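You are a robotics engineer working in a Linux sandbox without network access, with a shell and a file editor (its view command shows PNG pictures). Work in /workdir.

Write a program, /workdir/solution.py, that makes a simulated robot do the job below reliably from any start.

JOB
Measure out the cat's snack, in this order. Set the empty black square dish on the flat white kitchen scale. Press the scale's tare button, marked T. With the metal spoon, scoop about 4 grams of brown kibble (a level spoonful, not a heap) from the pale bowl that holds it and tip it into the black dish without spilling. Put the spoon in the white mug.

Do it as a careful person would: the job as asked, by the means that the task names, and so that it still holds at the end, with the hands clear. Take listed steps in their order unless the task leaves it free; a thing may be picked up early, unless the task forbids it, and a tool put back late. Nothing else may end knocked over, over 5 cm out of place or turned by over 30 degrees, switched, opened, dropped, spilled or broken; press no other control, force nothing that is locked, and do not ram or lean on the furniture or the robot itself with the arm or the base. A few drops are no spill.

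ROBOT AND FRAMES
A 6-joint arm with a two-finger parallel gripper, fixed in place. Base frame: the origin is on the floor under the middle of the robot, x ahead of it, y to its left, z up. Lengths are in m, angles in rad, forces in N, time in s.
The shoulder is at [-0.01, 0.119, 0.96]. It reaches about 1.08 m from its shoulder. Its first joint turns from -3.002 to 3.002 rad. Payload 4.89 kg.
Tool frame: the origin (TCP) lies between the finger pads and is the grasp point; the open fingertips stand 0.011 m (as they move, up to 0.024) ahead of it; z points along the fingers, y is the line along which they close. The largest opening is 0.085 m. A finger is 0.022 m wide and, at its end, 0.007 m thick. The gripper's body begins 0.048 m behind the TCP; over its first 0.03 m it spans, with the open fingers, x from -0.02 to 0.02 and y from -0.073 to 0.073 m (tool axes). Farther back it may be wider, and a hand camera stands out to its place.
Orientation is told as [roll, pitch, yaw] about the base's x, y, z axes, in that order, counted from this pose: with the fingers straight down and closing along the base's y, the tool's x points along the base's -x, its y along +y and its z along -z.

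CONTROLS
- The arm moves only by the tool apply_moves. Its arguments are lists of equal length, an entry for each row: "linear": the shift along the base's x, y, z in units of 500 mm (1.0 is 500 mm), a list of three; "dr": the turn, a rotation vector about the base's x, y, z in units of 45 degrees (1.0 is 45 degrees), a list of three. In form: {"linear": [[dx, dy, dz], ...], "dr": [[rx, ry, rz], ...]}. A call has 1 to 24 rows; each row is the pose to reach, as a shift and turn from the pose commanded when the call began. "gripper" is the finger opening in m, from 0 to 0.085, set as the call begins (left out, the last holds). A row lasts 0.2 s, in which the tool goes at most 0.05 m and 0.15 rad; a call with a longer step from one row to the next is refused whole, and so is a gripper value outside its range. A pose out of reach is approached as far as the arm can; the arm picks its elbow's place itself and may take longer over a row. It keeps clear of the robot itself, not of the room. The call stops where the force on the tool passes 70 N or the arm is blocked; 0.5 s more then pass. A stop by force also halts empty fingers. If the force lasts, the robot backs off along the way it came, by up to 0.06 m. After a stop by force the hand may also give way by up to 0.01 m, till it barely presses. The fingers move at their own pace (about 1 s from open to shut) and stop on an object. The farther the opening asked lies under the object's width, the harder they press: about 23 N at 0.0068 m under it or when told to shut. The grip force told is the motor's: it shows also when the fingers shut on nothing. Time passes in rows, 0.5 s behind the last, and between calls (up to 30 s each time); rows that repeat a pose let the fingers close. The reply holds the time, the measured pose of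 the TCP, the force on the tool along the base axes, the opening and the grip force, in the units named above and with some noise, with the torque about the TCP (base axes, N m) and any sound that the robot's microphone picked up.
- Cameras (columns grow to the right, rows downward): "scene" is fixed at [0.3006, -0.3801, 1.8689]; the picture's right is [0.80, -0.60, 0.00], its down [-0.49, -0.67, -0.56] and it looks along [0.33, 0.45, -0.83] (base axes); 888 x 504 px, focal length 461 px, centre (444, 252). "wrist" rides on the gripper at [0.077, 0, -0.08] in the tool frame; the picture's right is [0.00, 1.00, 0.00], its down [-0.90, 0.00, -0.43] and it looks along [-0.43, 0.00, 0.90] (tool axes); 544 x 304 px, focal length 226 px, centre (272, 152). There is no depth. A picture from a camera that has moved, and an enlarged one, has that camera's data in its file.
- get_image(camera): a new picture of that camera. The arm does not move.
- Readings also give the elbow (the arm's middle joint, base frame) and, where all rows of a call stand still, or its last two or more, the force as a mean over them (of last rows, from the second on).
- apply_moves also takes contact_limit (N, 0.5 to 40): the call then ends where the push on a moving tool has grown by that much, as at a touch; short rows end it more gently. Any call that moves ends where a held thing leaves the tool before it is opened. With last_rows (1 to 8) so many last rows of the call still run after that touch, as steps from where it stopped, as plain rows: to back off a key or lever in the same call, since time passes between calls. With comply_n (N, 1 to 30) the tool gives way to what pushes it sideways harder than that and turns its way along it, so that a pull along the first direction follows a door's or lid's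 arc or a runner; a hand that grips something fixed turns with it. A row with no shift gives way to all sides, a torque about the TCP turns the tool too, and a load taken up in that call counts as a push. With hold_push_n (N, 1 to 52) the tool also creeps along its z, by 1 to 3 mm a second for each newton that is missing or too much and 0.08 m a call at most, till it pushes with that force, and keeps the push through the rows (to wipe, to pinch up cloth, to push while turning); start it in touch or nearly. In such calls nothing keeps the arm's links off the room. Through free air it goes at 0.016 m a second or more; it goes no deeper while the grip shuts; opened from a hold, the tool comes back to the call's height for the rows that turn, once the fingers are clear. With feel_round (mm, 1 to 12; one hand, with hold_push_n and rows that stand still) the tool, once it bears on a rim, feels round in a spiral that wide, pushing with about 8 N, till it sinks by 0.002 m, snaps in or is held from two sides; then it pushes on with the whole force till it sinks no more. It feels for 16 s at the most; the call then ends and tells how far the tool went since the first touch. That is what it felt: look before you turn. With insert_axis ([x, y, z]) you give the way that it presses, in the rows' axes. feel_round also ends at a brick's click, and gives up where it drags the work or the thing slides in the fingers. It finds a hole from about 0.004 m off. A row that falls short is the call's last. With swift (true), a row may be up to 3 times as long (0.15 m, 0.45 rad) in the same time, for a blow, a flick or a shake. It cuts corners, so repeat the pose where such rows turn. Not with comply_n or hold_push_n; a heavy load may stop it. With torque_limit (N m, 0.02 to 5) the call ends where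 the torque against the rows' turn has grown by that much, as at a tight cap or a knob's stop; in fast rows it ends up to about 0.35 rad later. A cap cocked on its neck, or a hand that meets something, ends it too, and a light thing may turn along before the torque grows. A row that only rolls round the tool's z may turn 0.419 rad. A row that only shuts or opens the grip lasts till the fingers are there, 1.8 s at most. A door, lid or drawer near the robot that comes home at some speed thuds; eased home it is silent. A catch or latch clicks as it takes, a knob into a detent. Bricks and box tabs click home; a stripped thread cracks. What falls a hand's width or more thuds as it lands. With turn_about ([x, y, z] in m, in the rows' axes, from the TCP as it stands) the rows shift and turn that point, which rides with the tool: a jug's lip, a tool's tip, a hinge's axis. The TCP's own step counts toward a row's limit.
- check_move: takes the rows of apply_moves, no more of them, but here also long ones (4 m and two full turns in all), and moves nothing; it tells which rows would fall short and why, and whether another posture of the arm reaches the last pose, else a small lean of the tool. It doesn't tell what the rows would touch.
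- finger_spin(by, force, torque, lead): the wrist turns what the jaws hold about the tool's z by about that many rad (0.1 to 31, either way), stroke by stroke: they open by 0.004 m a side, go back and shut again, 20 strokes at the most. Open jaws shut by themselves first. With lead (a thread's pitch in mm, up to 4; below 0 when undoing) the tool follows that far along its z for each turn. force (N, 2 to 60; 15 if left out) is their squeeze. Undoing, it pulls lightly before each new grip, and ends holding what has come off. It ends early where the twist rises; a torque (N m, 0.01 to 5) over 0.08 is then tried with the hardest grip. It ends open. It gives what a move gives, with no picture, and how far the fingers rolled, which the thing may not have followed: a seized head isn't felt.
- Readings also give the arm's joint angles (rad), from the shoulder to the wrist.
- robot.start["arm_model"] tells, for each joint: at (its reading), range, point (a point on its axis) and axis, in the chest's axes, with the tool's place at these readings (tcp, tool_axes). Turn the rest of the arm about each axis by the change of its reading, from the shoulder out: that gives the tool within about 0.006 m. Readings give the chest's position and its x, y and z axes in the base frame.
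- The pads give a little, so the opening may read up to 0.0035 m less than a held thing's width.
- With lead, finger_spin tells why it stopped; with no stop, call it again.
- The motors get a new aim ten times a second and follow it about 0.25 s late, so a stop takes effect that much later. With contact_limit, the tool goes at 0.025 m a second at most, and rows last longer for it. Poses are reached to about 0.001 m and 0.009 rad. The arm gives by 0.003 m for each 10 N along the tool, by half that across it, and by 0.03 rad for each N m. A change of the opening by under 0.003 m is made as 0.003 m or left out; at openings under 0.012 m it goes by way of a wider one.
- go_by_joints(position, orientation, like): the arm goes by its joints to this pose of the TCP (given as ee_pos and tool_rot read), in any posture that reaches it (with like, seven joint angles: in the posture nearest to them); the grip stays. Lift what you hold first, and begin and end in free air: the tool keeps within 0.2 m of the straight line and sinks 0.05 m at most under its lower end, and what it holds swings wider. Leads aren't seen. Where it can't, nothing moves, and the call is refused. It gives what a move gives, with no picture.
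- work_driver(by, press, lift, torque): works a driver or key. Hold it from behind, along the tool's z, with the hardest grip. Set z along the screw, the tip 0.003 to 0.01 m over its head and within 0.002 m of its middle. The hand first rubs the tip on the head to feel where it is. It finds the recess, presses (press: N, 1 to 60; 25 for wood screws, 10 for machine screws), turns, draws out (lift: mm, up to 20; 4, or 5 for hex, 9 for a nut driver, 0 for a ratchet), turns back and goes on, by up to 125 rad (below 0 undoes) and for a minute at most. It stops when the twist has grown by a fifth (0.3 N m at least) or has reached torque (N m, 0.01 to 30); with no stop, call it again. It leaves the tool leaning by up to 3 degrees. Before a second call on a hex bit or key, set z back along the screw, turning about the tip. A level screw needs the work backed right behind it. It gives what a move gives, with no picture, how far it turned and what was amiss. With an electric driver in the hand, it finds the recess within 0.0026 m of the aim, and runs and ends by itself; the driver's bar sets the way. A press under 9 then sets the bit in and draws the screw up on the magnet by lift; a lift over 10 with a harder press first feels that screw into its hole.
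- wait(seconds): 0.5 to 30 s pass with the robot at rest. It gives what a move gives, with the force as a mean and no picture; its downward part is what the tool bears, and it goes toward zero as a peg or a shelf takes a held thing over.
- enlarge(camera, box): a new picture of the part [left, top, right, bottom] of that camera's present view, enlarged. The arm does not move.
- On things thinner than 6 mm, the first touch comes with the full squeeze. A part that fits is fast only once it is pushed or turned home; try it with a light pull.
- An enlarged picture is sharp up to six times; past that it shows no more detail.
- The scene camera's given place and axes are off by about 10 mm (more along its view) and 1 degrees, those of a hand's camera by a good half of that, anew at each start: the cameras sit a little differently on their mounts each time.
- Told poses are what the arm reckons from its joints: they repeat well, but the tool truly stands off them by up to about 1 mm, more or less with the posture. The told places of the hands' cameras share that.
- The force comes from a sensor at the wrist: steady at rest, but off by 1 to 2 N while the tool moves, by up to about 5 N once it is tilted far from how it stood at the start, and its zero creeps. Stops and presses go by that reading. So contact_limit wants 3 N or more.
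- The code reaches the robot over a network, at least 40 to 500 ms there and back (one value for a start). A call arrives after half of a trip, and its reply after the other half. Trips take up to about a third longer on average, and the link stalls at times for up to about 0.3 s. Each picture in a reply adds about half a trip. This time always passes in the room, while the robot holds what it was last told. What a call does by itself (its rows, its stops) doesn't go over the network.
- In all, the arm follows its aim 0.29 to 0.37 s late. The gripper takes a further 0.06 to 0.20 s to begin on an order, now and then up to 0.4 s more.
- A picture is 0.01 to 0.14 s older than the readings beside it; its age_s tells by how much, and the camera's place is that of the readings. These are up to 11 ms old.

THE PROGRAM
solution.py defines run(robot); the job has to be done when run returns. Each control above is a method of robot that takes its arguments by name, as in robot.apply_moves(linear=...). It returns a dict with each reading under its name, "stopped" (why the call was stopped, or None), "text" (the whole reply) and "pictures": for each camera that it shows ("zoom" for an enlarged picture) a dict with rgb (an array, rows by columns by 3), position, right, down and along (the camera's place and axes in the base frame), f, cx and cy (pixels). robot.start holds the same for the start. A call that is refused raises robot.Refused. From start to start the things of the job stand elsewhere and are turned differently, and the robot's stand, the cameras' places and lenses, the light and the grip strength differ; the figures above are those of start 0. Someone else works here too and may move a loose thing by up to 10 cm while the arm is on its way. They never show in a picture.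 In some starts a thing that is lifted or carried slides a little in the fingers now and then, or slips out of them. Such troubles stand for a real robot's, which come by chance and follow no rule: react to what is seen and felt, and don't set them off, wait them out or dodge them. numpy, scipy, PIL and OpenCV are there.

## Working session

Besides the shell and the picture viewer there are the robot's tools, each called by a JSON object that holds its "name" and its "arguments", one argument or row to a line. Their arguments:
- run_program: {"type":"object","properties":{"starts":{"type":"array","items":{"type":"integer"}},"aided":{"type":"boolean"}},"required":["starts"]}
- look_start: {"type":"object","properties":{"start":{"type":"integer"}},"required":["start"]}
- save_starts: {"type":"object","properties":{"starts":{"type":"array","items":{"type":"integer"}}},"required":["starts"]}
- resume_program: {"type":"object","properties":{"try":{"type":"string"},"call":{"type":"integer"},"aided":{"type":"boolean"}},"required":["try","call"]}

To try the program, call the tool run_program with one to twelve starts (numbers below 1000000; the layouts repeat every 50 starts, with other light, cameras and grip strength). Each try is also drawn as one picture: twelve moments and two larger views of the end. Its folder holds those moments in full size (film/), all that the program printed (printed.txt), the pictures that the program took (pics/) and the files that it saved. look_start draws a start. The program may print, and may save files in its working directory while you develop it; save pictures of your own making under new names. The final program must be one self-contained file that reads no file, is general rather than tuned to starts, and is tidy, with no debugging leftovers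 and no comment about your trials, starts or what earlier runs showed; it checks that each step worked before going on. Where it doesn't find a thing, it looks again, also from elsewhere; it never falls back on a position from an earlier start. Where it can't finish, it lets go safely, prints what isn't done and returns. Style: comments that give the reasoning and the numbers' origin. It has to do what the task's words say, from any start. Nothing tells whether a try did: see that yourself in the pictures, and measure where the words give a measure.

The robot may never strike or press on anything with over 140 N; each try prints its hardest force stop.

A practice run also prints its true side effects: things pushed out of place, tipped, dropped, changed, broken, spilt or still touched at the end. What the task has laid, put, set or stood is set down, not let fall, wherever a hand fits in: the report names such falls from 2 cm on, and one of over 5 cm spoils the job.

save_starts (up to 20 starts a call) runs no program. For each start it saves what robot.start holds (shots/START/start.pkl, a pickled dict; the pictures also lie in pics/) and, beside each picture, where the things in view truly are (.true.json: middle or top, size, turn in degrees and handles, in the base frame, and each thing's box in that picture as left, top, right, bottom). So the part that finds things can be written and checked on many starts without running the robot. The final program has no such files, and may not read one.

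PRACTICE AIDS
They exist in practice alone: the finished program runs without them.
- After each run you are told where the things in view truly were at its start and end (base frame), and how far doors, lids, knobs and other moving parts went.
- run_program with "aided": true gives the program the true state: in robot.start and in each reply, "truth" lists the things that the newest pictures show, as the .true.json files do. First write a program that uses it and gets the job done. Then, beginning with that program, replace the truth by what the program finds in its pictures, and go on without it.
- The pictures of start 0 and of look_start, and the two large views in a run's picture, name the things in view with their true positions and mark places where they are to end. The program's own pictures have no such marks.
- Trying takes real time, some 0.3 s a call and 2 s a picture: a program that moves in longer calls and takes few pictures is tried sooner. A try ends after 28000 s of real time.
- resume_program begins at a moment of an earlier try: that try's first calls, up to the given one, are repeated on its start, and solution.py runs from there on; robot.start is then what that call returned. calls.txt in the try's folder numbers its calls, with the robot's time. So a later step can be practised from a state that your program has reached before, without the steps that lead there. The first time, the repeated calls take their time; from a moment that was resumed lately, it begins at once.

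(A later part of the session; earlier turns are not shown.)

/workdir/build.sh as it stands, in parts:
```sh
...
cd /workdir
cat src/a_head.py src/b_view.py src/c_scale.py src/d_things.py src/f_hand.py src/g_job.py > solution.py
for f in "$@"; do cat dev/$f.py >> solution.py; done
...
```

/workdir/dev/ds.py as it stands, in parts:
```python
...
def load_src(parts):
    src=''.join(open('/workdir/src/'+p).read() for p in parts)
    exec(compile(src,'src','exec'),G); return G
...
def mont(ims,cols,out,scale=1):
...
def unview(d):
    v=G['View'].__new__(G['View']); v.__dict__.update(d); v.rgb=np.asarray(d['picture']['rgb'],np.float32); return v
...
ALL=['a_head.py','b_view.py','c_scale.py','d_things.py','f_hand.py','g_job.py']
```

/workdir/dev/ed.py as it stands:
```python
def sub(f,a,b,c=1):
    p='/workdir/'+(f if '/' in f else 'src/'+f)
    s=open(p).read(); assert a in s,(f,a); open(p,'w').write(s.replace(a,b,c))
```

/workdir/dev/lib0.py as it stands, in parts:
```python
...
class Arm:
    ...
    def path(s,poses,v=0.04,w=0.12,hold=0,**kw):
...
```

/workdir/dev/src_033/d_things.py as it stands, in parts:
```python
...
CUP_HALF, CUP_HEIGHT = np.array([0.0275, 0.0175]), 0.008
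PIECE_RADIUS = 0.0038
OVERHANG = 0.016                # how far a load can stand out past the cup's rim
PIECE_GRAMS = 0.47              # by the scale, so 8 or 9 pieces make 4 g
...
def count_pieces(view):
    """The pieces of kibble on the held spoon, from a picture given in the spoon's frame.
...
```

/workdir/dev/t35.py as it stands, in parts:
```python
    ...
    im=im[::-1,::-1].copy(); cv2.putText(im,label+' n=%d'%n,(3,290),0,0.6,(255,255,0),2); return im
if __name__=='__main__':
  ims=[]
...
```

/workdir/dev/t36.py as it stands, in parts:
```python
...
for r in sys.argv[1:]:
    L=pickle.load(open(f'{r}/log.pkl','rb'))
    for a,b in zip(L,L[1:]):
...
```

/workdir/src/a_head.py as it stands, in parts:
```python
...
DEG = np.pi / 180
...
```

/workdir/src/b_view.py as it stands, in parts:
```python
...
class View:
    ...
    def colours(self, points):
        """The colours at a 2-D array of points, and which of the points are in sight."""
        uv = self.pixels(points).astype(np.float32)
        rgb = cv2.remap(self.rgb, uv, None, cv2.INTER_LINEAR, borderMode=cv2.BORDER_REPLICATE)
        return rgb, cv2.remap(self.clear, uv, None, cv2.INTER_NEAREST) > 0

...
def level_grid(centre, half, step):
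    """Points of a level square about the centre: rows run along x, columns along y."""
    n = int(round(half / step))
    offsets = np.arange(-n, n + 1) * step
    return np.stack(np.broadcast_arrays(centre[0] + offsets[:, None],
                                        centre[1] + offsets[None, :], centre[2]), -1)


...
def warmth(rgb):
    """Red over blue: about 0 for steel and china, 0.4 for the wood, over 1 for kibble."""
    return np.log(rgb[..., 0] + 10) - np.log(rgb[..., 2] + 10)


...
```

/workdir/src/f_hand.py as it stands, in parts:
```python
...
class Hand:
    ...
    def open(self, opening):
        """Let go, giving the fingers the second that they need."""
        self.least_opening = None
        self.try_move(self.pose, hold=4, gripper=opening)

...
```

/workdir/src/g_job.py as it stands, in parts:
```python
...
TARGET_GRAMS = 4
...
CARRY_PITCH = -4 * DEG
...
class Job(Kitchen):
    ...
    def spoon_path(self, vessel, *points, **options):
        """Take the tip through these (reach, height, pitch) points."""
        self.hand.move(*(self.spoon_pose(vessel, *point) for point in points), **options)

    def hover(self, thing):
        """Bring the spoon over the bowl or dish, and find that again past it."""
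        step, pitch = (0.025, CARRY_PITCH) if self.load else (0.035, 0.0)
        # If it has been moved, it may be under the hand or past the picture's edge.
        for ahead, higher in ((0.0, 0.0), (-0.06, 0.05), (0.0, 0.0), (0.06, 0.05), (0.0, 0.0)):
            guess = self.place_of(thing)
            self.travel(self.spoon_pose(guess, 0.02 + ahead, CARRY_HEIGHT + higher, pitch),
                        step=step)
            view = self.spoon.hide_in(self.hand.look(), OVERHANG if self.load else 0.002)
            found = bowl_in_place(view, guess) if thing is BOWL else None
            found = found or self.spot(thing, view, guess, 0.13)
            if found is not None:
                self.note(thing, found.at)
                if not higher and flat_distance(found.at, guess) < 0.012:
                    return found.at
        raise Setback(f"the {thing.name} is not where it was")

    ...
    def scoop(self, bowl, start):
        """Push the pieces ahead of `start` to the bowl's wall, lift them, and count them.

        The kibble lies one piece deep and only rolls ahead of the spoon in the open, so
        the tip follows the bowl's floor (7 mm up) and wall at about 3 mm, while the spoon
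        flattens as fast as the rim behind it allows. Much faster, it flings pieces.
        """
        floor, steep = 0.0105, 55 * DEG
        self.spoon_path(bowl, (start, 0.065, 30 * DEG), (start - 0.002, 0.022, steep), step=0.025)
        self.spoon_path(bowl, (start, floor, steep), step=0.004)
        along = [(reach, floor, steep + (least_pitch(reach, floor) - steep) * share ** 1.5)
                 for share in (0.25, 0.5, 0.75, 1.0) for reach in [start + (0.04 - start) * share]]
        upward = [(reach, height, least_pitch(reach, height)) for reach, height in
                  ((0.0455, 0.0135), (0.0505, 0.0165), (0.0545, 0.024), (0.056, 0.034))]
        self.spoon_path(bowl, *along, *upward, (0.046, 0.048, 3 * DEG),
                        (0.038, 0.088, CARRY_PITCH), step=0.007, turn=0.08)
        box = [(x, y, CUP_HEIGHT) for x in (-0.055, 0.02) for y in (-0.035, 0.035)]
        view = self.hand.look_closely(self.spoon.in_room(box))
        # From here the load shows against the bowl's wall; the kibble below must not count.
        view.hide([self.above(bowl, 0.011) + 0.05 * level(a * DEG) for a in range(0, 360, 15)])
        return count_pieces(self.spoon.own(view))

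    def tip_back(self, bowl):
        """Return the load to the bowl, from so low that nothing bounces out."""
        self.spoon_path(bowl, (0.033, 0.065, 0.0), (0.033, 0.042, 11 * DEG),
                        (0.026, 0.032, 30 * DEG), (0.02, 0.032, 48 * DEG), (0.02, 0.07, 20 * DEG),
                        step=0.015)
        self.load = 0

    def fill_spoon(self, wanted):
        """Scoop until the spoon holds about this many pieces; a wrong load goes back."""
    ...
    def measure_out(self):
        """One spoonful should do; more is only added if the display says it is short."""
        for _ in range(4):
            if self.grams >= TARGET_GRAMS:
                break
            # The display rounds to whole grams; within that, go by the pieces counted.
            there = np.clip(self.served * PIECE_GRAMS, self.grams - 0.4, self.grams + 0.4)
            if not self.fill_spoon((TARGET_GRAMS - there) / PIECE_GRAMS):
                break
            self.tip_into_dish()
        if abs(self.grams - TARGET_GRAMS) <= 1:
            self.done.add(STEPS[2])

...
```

{"name": "resume_program", "arguments": {
  "try": "035_start133",
  "call": 95
}}

```text
start 133: the program ran to its end; ended at 165 s after 4 calls; force stops 0; side effects: spilled 4 ml or g; spoon is still touched; something was spilt; picture: runs/038_start133/film.png
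truly, at the start (base frame, m): feeder dish middle [0.519, 0.327, 0.932], turned -106.0 degrees; kitchen scale pan top [0.692, 0.253, 0.928], turned -45.0 degrees; kitchen scale tare button middle [0.657, 0.141, 0.929], slid to -0.0 (shut 0.0, open 0.002); dessert spoon middle [0.221, 0.671, 0.914], turned -151.0 degrees; cat bowl middle [0.393, 0.426, 0.932], turned 134.0 degrees; mug middle [0.383, 0.77, 0.96], turned -75.0 degrees; frother lid middle [0.661, 0.449, 1.098], turned -65.0 degrees; frothing jug middle [0.651, 0.47, 1.022], turned -65.0 degrees; milk frother start button middle [0.605, 0.423, 0.941], slid to -0.0 (shut 0.0, open 0.002); kettle lid middle [0.53, 0.697, 1.125], turned to -0.0 degrees (shut 0.0, open 82.0)
truly, at the end (base frame, m): feeder dish middle [0.691, 0.255, 0.95], turned -135.0 degrees; kitchen scale pan top [0.692, 0.253, 0.928], turned -45.0 degrees; kitchen scale tare button middle [0.657, 0.141, 0.929], slid to -0.0 (shut 0.0, open 0.002); dessert spoon middle [0.642, 0.305, 0.999], turned -135.0 degrees; cat bowl middle [0.393, 0.426, 0.932], turned 134.0 degrees; mug middle [0.383, 0.77, 0.96], turned -75.0 degrees; kitchen scale middle [0.679, 0.24, 0.919], turned -45.0 degrees; frothing jug middle [0.651, 0.47, 1.022], turned -65.0 degrees; milk frother middle [0.661, 0.449, 0.939], turned -65.0 degrees; frother lid middle [0.661, 0.449, 1.098], turned -65.0 degrees; microwave door middle [0.853, 0.275, 1.046], turned to 0.0 degrees (shut 0.0, open 100.0); match box middle [0.82, 0.41, 1.184], turned 35.0 degrees; chocolate gift box middle [0.849, 0.085, 0.942], turned -49.0 degrees; microwave turntable middle [0.968, 0.377, 0.958], turned to 0.0 degrees (shut 0.0, open 90.0); milk frother cord middle [0.84, 0.614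, 0.948]; kettle base cord middle [0.759, 0.699, 0.942]
truly, parts that move: kitchen scale tare button slides from 0 (shut) to 2 (open) mm: -0 at the start, -0 to -0 on the way, -0 at the end; milk frother start button slides from 0 (shut) to 2 (open) mm: -0 at the start, -0 to -0 on the way, -0 at the end; kettle lid turns from 0 (shut) to 82 (open) degrees: -0 at the start, -0 to -0 on the way, -0 at the end; microwave door turns from 0 (shut) to 100 (open) degrees: 0 at the start, 0 to 0 on the way, 0 at the end; microwave turntable turns from 0 (shut) to 90 (open) degrees: 0 at the start, 0 to 0 on the way, 0 at the end
```

```bash
cd /workdir && python - <<'E'
import cv2,glob,numpy as np
fs=sorted(glob.glob('runs/03[7-9]_start133/snaps.png')); print(fs)
cv2.imwrite('view/a.png',cv2.resize(np.hstack([cv2.imread(f)[:,:171] for f in fs]),None,fx=1.5,fy=1.5))
E
```

```text
['runs/037_start133/snaps.png', 'runs/038_start133/snaps.png']
```

View /workdir/view/a.png

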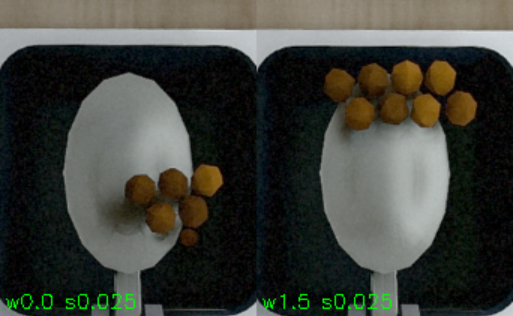

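```bash
cd /workdir && python - <<'E'
import cv2,glob,numpy as np,json
fs=sorted(glob.glob('runs/033_start38/pics/*.png'))
print(len(fs)); fs=fs[30:50]
ims=[]
for f in fs:
    im=(255*(cv2.resize(cv2.imread(f),(408,228))/255)**0.6).astype(np.uint8); cv2.putText(im,f.split('/')[-1],(3,220),0,0.5,(0,255,0),1); ims.append(im)
while len(ims)%4: ims.append(ims[0]*0)
cv2.imwrite('view/a.png',np.vstack([np.hstack(ims[i:i+4]) for i in range(0,len(ims),4)]))
E
```

```text
50
```

View /workdir/view/a.png

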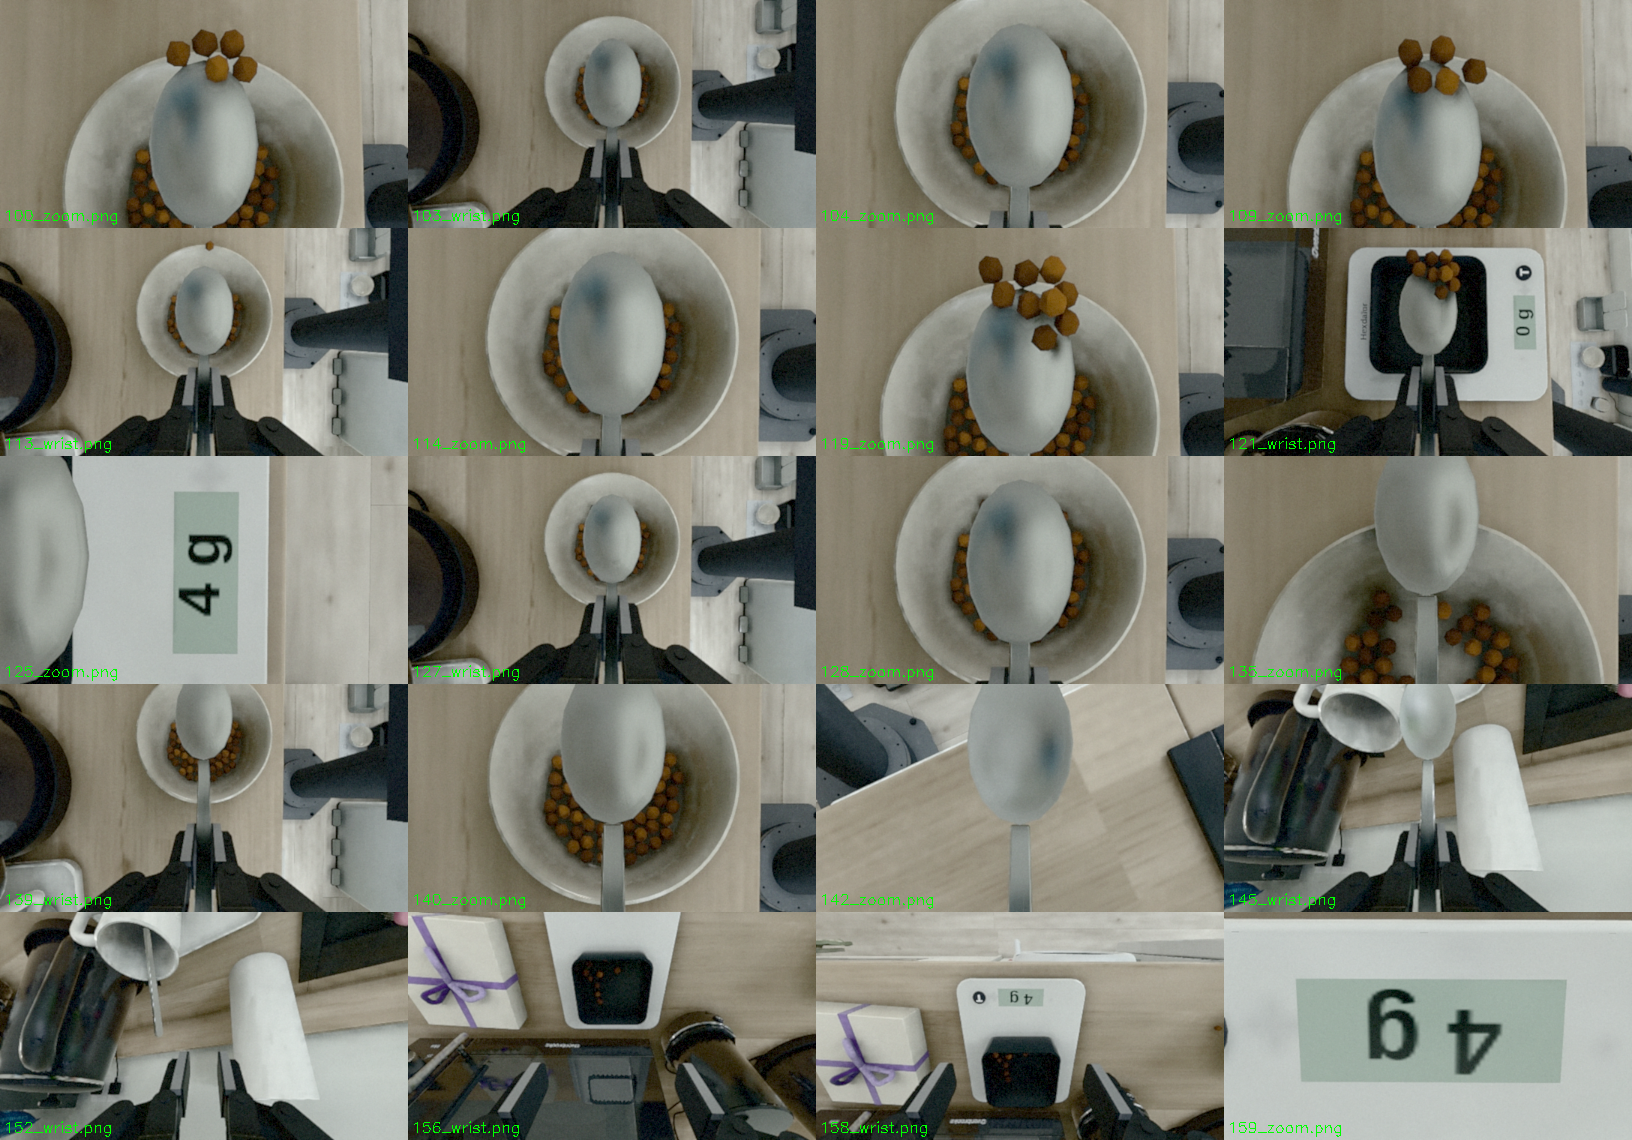

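```bash
cd /workdir && cat > dev/t37.py <<'E'
import sys,pickle; sys.path.insert(0,'dev')
from ds import *
import os
g=load_src(ALL); globals().update(g)
out=[]
for r in sorted(glob.glob('runs/02[4-9]_*')+glob.glob('runs/03[0-5]_*')):
    if not os.path.exists(r+'/log.pkl'): continue
    L=pickle.load(open(r+'/log.pkl','rb'))
    for k,e in enumerate([e for e in L if e['tag']=='count']):
        v=unview(e['views'][0])
        grid = level_grid(np.array([-0.015, 0.0, 0.012]), 0.038, PIECE_RADIUS / 10)
        rgb,seen=v.colours(grid)
        out.append(dict(name=r[5:].replace('start','')+':%d'%k,rgb=rgb.astype(np.float16),seen=seen,n=count_pieces(v)))
print(len(out)); pickle.dump(out,open('dev/loads.pkl','wb'))
E
python dev/t37.py
cat > dev/t38.py <<'E'
import sys,pickle; sys.path.insert(0,'dev')
from ds import *
g=load_src(ALL); globals().update(g)
D=pickle.load(open('dev/loads.pkl','rb'))
def count(e,apart=0.7,thin=3,gmin=0.14):
    radius=10
    grid = level_grid(np.array([-0.015, 0.0, 0.012]), 0.038, PIECE_RADIUS / radius)
    rgb,seen=e['rgb'].astype(np.float32),e['seen'].copy()
    in_cup, in_reach = (np.linalg.norm((grid[..., :2] + (CUP_HALF[0], 0)) / (CUP_HALF + margin), axis=-1) < 1 for margin in (-0.001, OVERHANG))
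    seen |= in_cup
    warm = warmth(cv2.GaussianBlur(rgb, (0, 0), 0.8))
    load = seen & in_reach & (warm > np.percentile(warm[in_cup], 30) + 0.78)
    def share(mask, inner, outer):
        distance = np.hypot(*np.mgrid[-13:14, -13:14]) / radius
        ring = ((distance >= inner) & (distance <= outer)).astype(np.float32)
        return cv2.filter2D(mask.astype(np.float32), -1, ring / ring.sum())
    bare = seen & ~load
    outside, free_edge = share(bare, 0.0, 0.9), share(bare, 1.05, 1.25)
    free=(outside<0.12)&(share(load,0,1)>0.5)
    rows, columns = np.indices(load.shape); pts=[]
    while True:
        if thin: load=ndimage.binary_opening(load,np.ones((thin,thin)))
        gain = share(load, 0.0, 1.0)
        merit = np.where(free & (gain > gmin), gain + free_edge - 3 * outside, -np.inf)
        row, column = np.unravel_index(merit.argmax(), merit.shape)
        if merit[row, column] == -np.inf: return pts
        d=np.hypot(rows - row, columns - column)
        load &= d > 1.1 * radius; free&=d>apart*radius
        pts.append((column,row,gain[row,column]))
def tile(e,pts,s=1.5):
    im=(255*(e['rgb'].astype(np.float32)/255)**0.6); im=cv2.resize(im,None,fx=s,fy=s,interpolation=cv2.INTER_CUBIC)
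    for c,r,ga in pts: cv2.circle(im,(int(c*s),int(r*s)),2,(255,0,0) if ga<0.4 else (0,255,0),-1)
    im=im[::-1,::-1][int(15*s):int(125*s),int(20*s):int(180*s)].copy(); cv2.putText(im,'%s %d>%d'%(e['name'],e['n'],len(pts)),(3,im.shape[0]-4),0,0.5,(0,255,255),1); return im
if __name__=='__main__':
    ims=[]
    for e in D:
        p=count(e)
        if len(p)!=e['n']: ims.append(tile(e,p))
    print(len(ims),len(D)); mont(ims[:48],6,'a',1.0)
E
python dev/t38.py
```

```text
173
62 173
```

View /workdir/view/a.png

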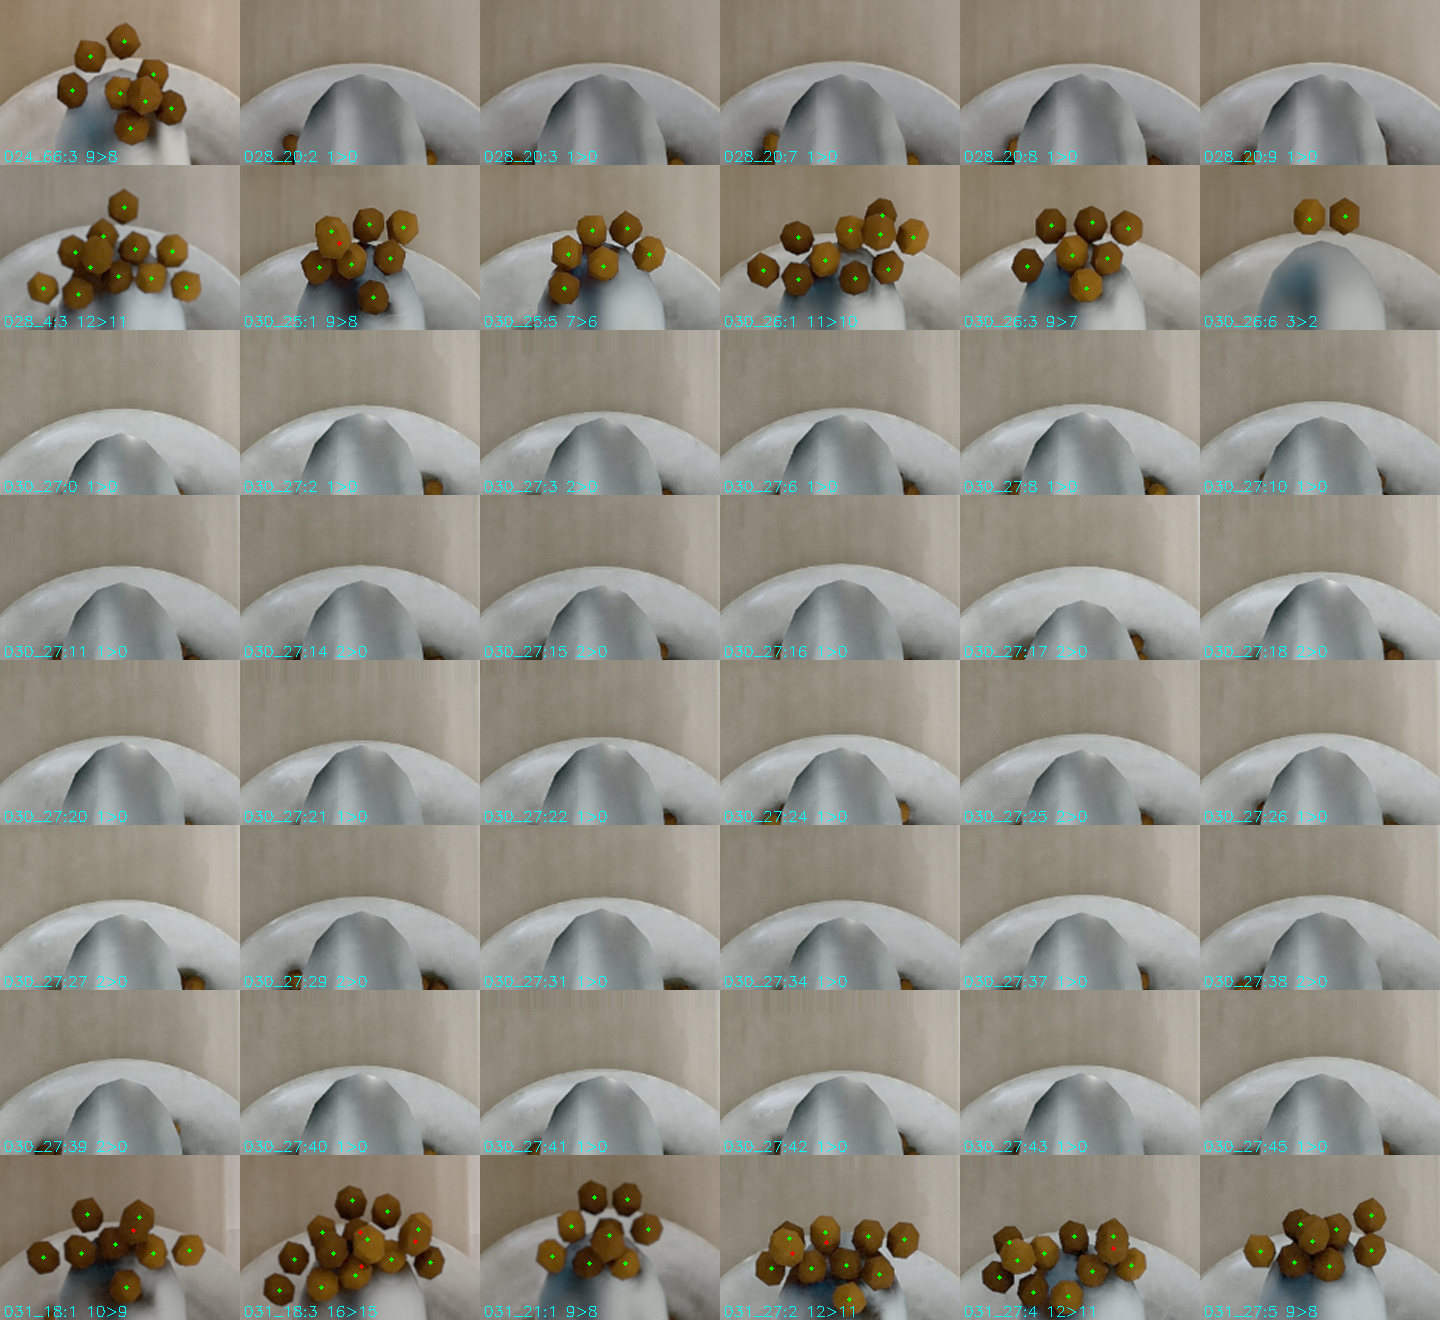

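```bash
cd /workdir && cat > dev/t39.py <<'E'
import sys; sys.path.insert(0,'dev')
from t38 import *
ims=[]
for e in D:
    p=count(e); q=count(e,thin=0); r=count(e,apart=0.5,thin=0)
    if len({len(p),len(q),len(r),e['n']})>1 and len(q)>3:
        t=tile(e,q,1.6); cv2.putText(t,'%d %d %d'%(len(p),len(q),len(r)),(3,14),0,0.5,(255,255,0),1); ims.append(t)
print(len(ims)); mont(ims,6,'a',1.0)
E
python dev/t39.py
```

```text
24
```

View /workdir/view/a.png

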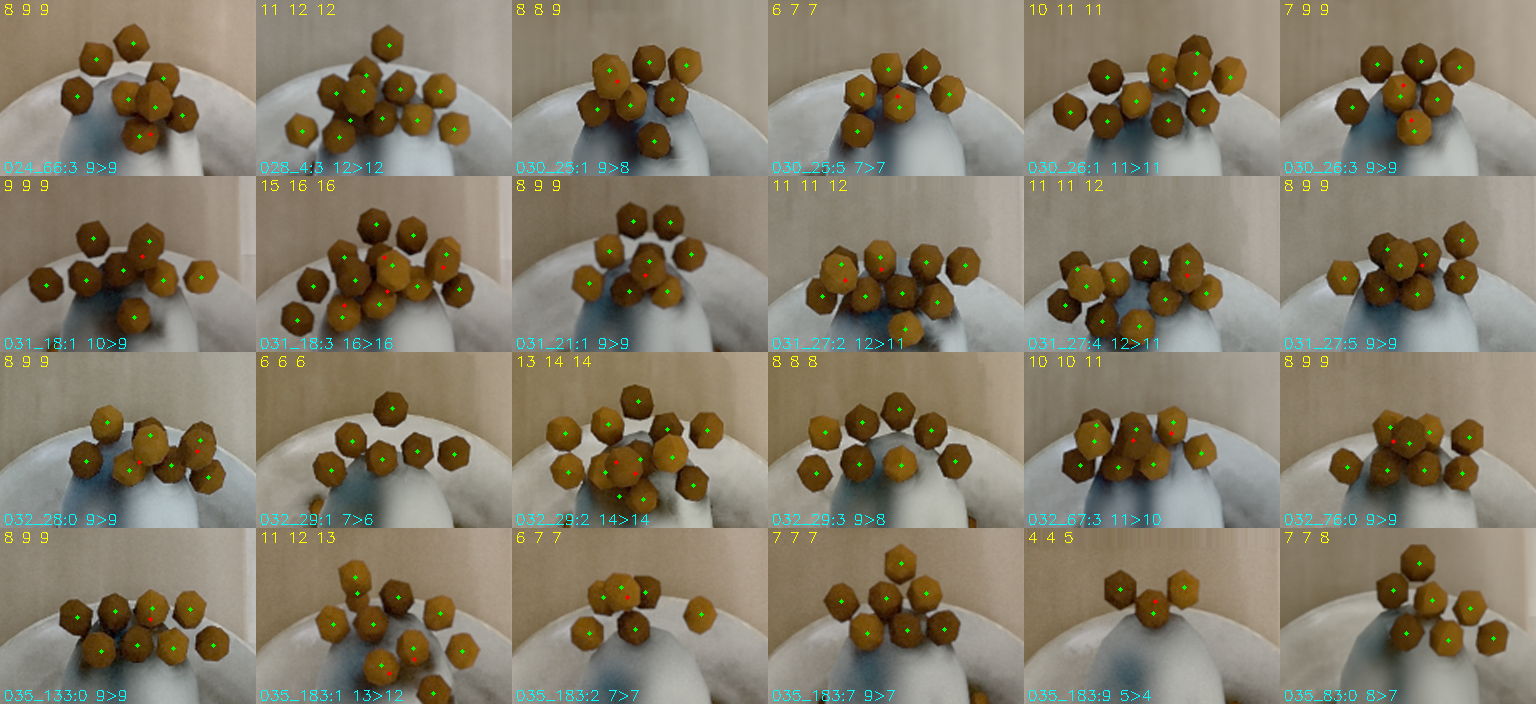

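```bash
cd /workdir && python - <<'E'
import sys
sys.path.insert(0,'dev')
from ed import sub
d,g='src/d_things.py','src/g_job.py'
sub(d,'''    rows, columns = np.indices(load.shape)
    count = 0
    while True:
        gain = share(load, 0.0, 1.0)
        merit = np.where((outside < 0.12) & (gain > 0.14), gain + free_edge - 3 * outside, -np.inf)
        row, column = np.unravel_index(merit.argmax(), merit.shape)
        if merit[row, column] == -np.inf:
            return count
        load &= np.hypot(rows - row, columns - column) > 1.1 * radius
        count += 1
''','''    fits = (outside < 0.12) & (share(load, 0.0, 1.0) > 0.5)
    rows, columns = np.indices(load.shape)
    count = 0
    while True:
        # Slivers under 1 mm wide are the brown shade between pieces. One that lies under
        # another still shows a crescent of a seventh of its disc.
        load = ndimage.binary_opening(load, np.ones((3, 3)))
        gain = share(load, 0.0, 1.0)
        merit = np.where(fits & (gain > 0.14), gain + free_edge - 3 * outside, -np.inf)
        row, column = np.unravel_index(merit.argmax(), merit.shape)
        if merit[row, column] == -np.inf:
            return count
        apart = np.hypot(rows - row, columns - column) / radius
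        load &= apart > 1.1
        fits &= apart > 0.7
        count += 1
''')
sub(g,'''        self.spoon_path(bowl, *along, *upward, (0.046, 0.048, 3 * DEG),
                        (0.038, 0.088, CARRY_PITCH), step=0.007, turn=0.08)
''','''        # Pieces that are still rolling would roll off on the way, so they get 2 s to settle.
        self.spoon_path(bowl, *along, *upward, (0.046, 0.048, 3 * DEG),
                        (0.038, 0.088, CARRY_PITCH), step=0.007, turn=0.08, hold=8)
''')
sub(g,'''                        (0.026, 0.032, 30 * DEG), (0.02, 0.032, 48 * DEG), (0.02, 0.07, 20 * DEG),
                        step=0.015)
        self.load = 0
''','''                        (0.026, 0.032, 30 * DEG), (0.02, 0.032, 48 * DEG), step=0.015, hold=3)
        self.load = 0
        self.spoon_path(bowl, (0.02, 0.07, 20 * DEG), step=0.015)
''')
sub(g,'(0.025, CARRY_PITCH) if self.load','(0.02, CARRY_PITCH) if self.load')
sub(g,'''            # The display rounds to whole grams; within that, go by the pieces counted.
            there = np.clip(self.served * PIECE_GRAMS, self.grams - 0.4, self.grams + 0.4)
            if not self.fill_spoon((TARGET_GRAMS - there) / PIECE_GRAMS):
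''','''            # The display rounds to whole grams; within that, go by the pieces counted.
            there = np.clip(self.served, np.ceil((self.grams - 0.5) / PIECE_GRAMS),
                            np.floor((self.grams + 0.5) / PIECE_GRAMS))
            if not self.fill_spoon(TARGET_GRAMS / PIECE_GRAMS - there):
''')
E
./build.sh trace; awk 'length>100 {print FILENAME": "FNR": "length}' src/*.py; python - <<'E'
import sys; sys.path.insert(0,'dev')
from t38 import *
class V:
    def __init__(s,e): s.e=e
    def colours(s,grid): return s.e['rgb'].astype(np.float32), s.e['seen'].copy()
print(sum(count_pieces(V(e))==len(count(e)) for e in D),len(D))
E
```

```text
1585 solution.py
173 173
```

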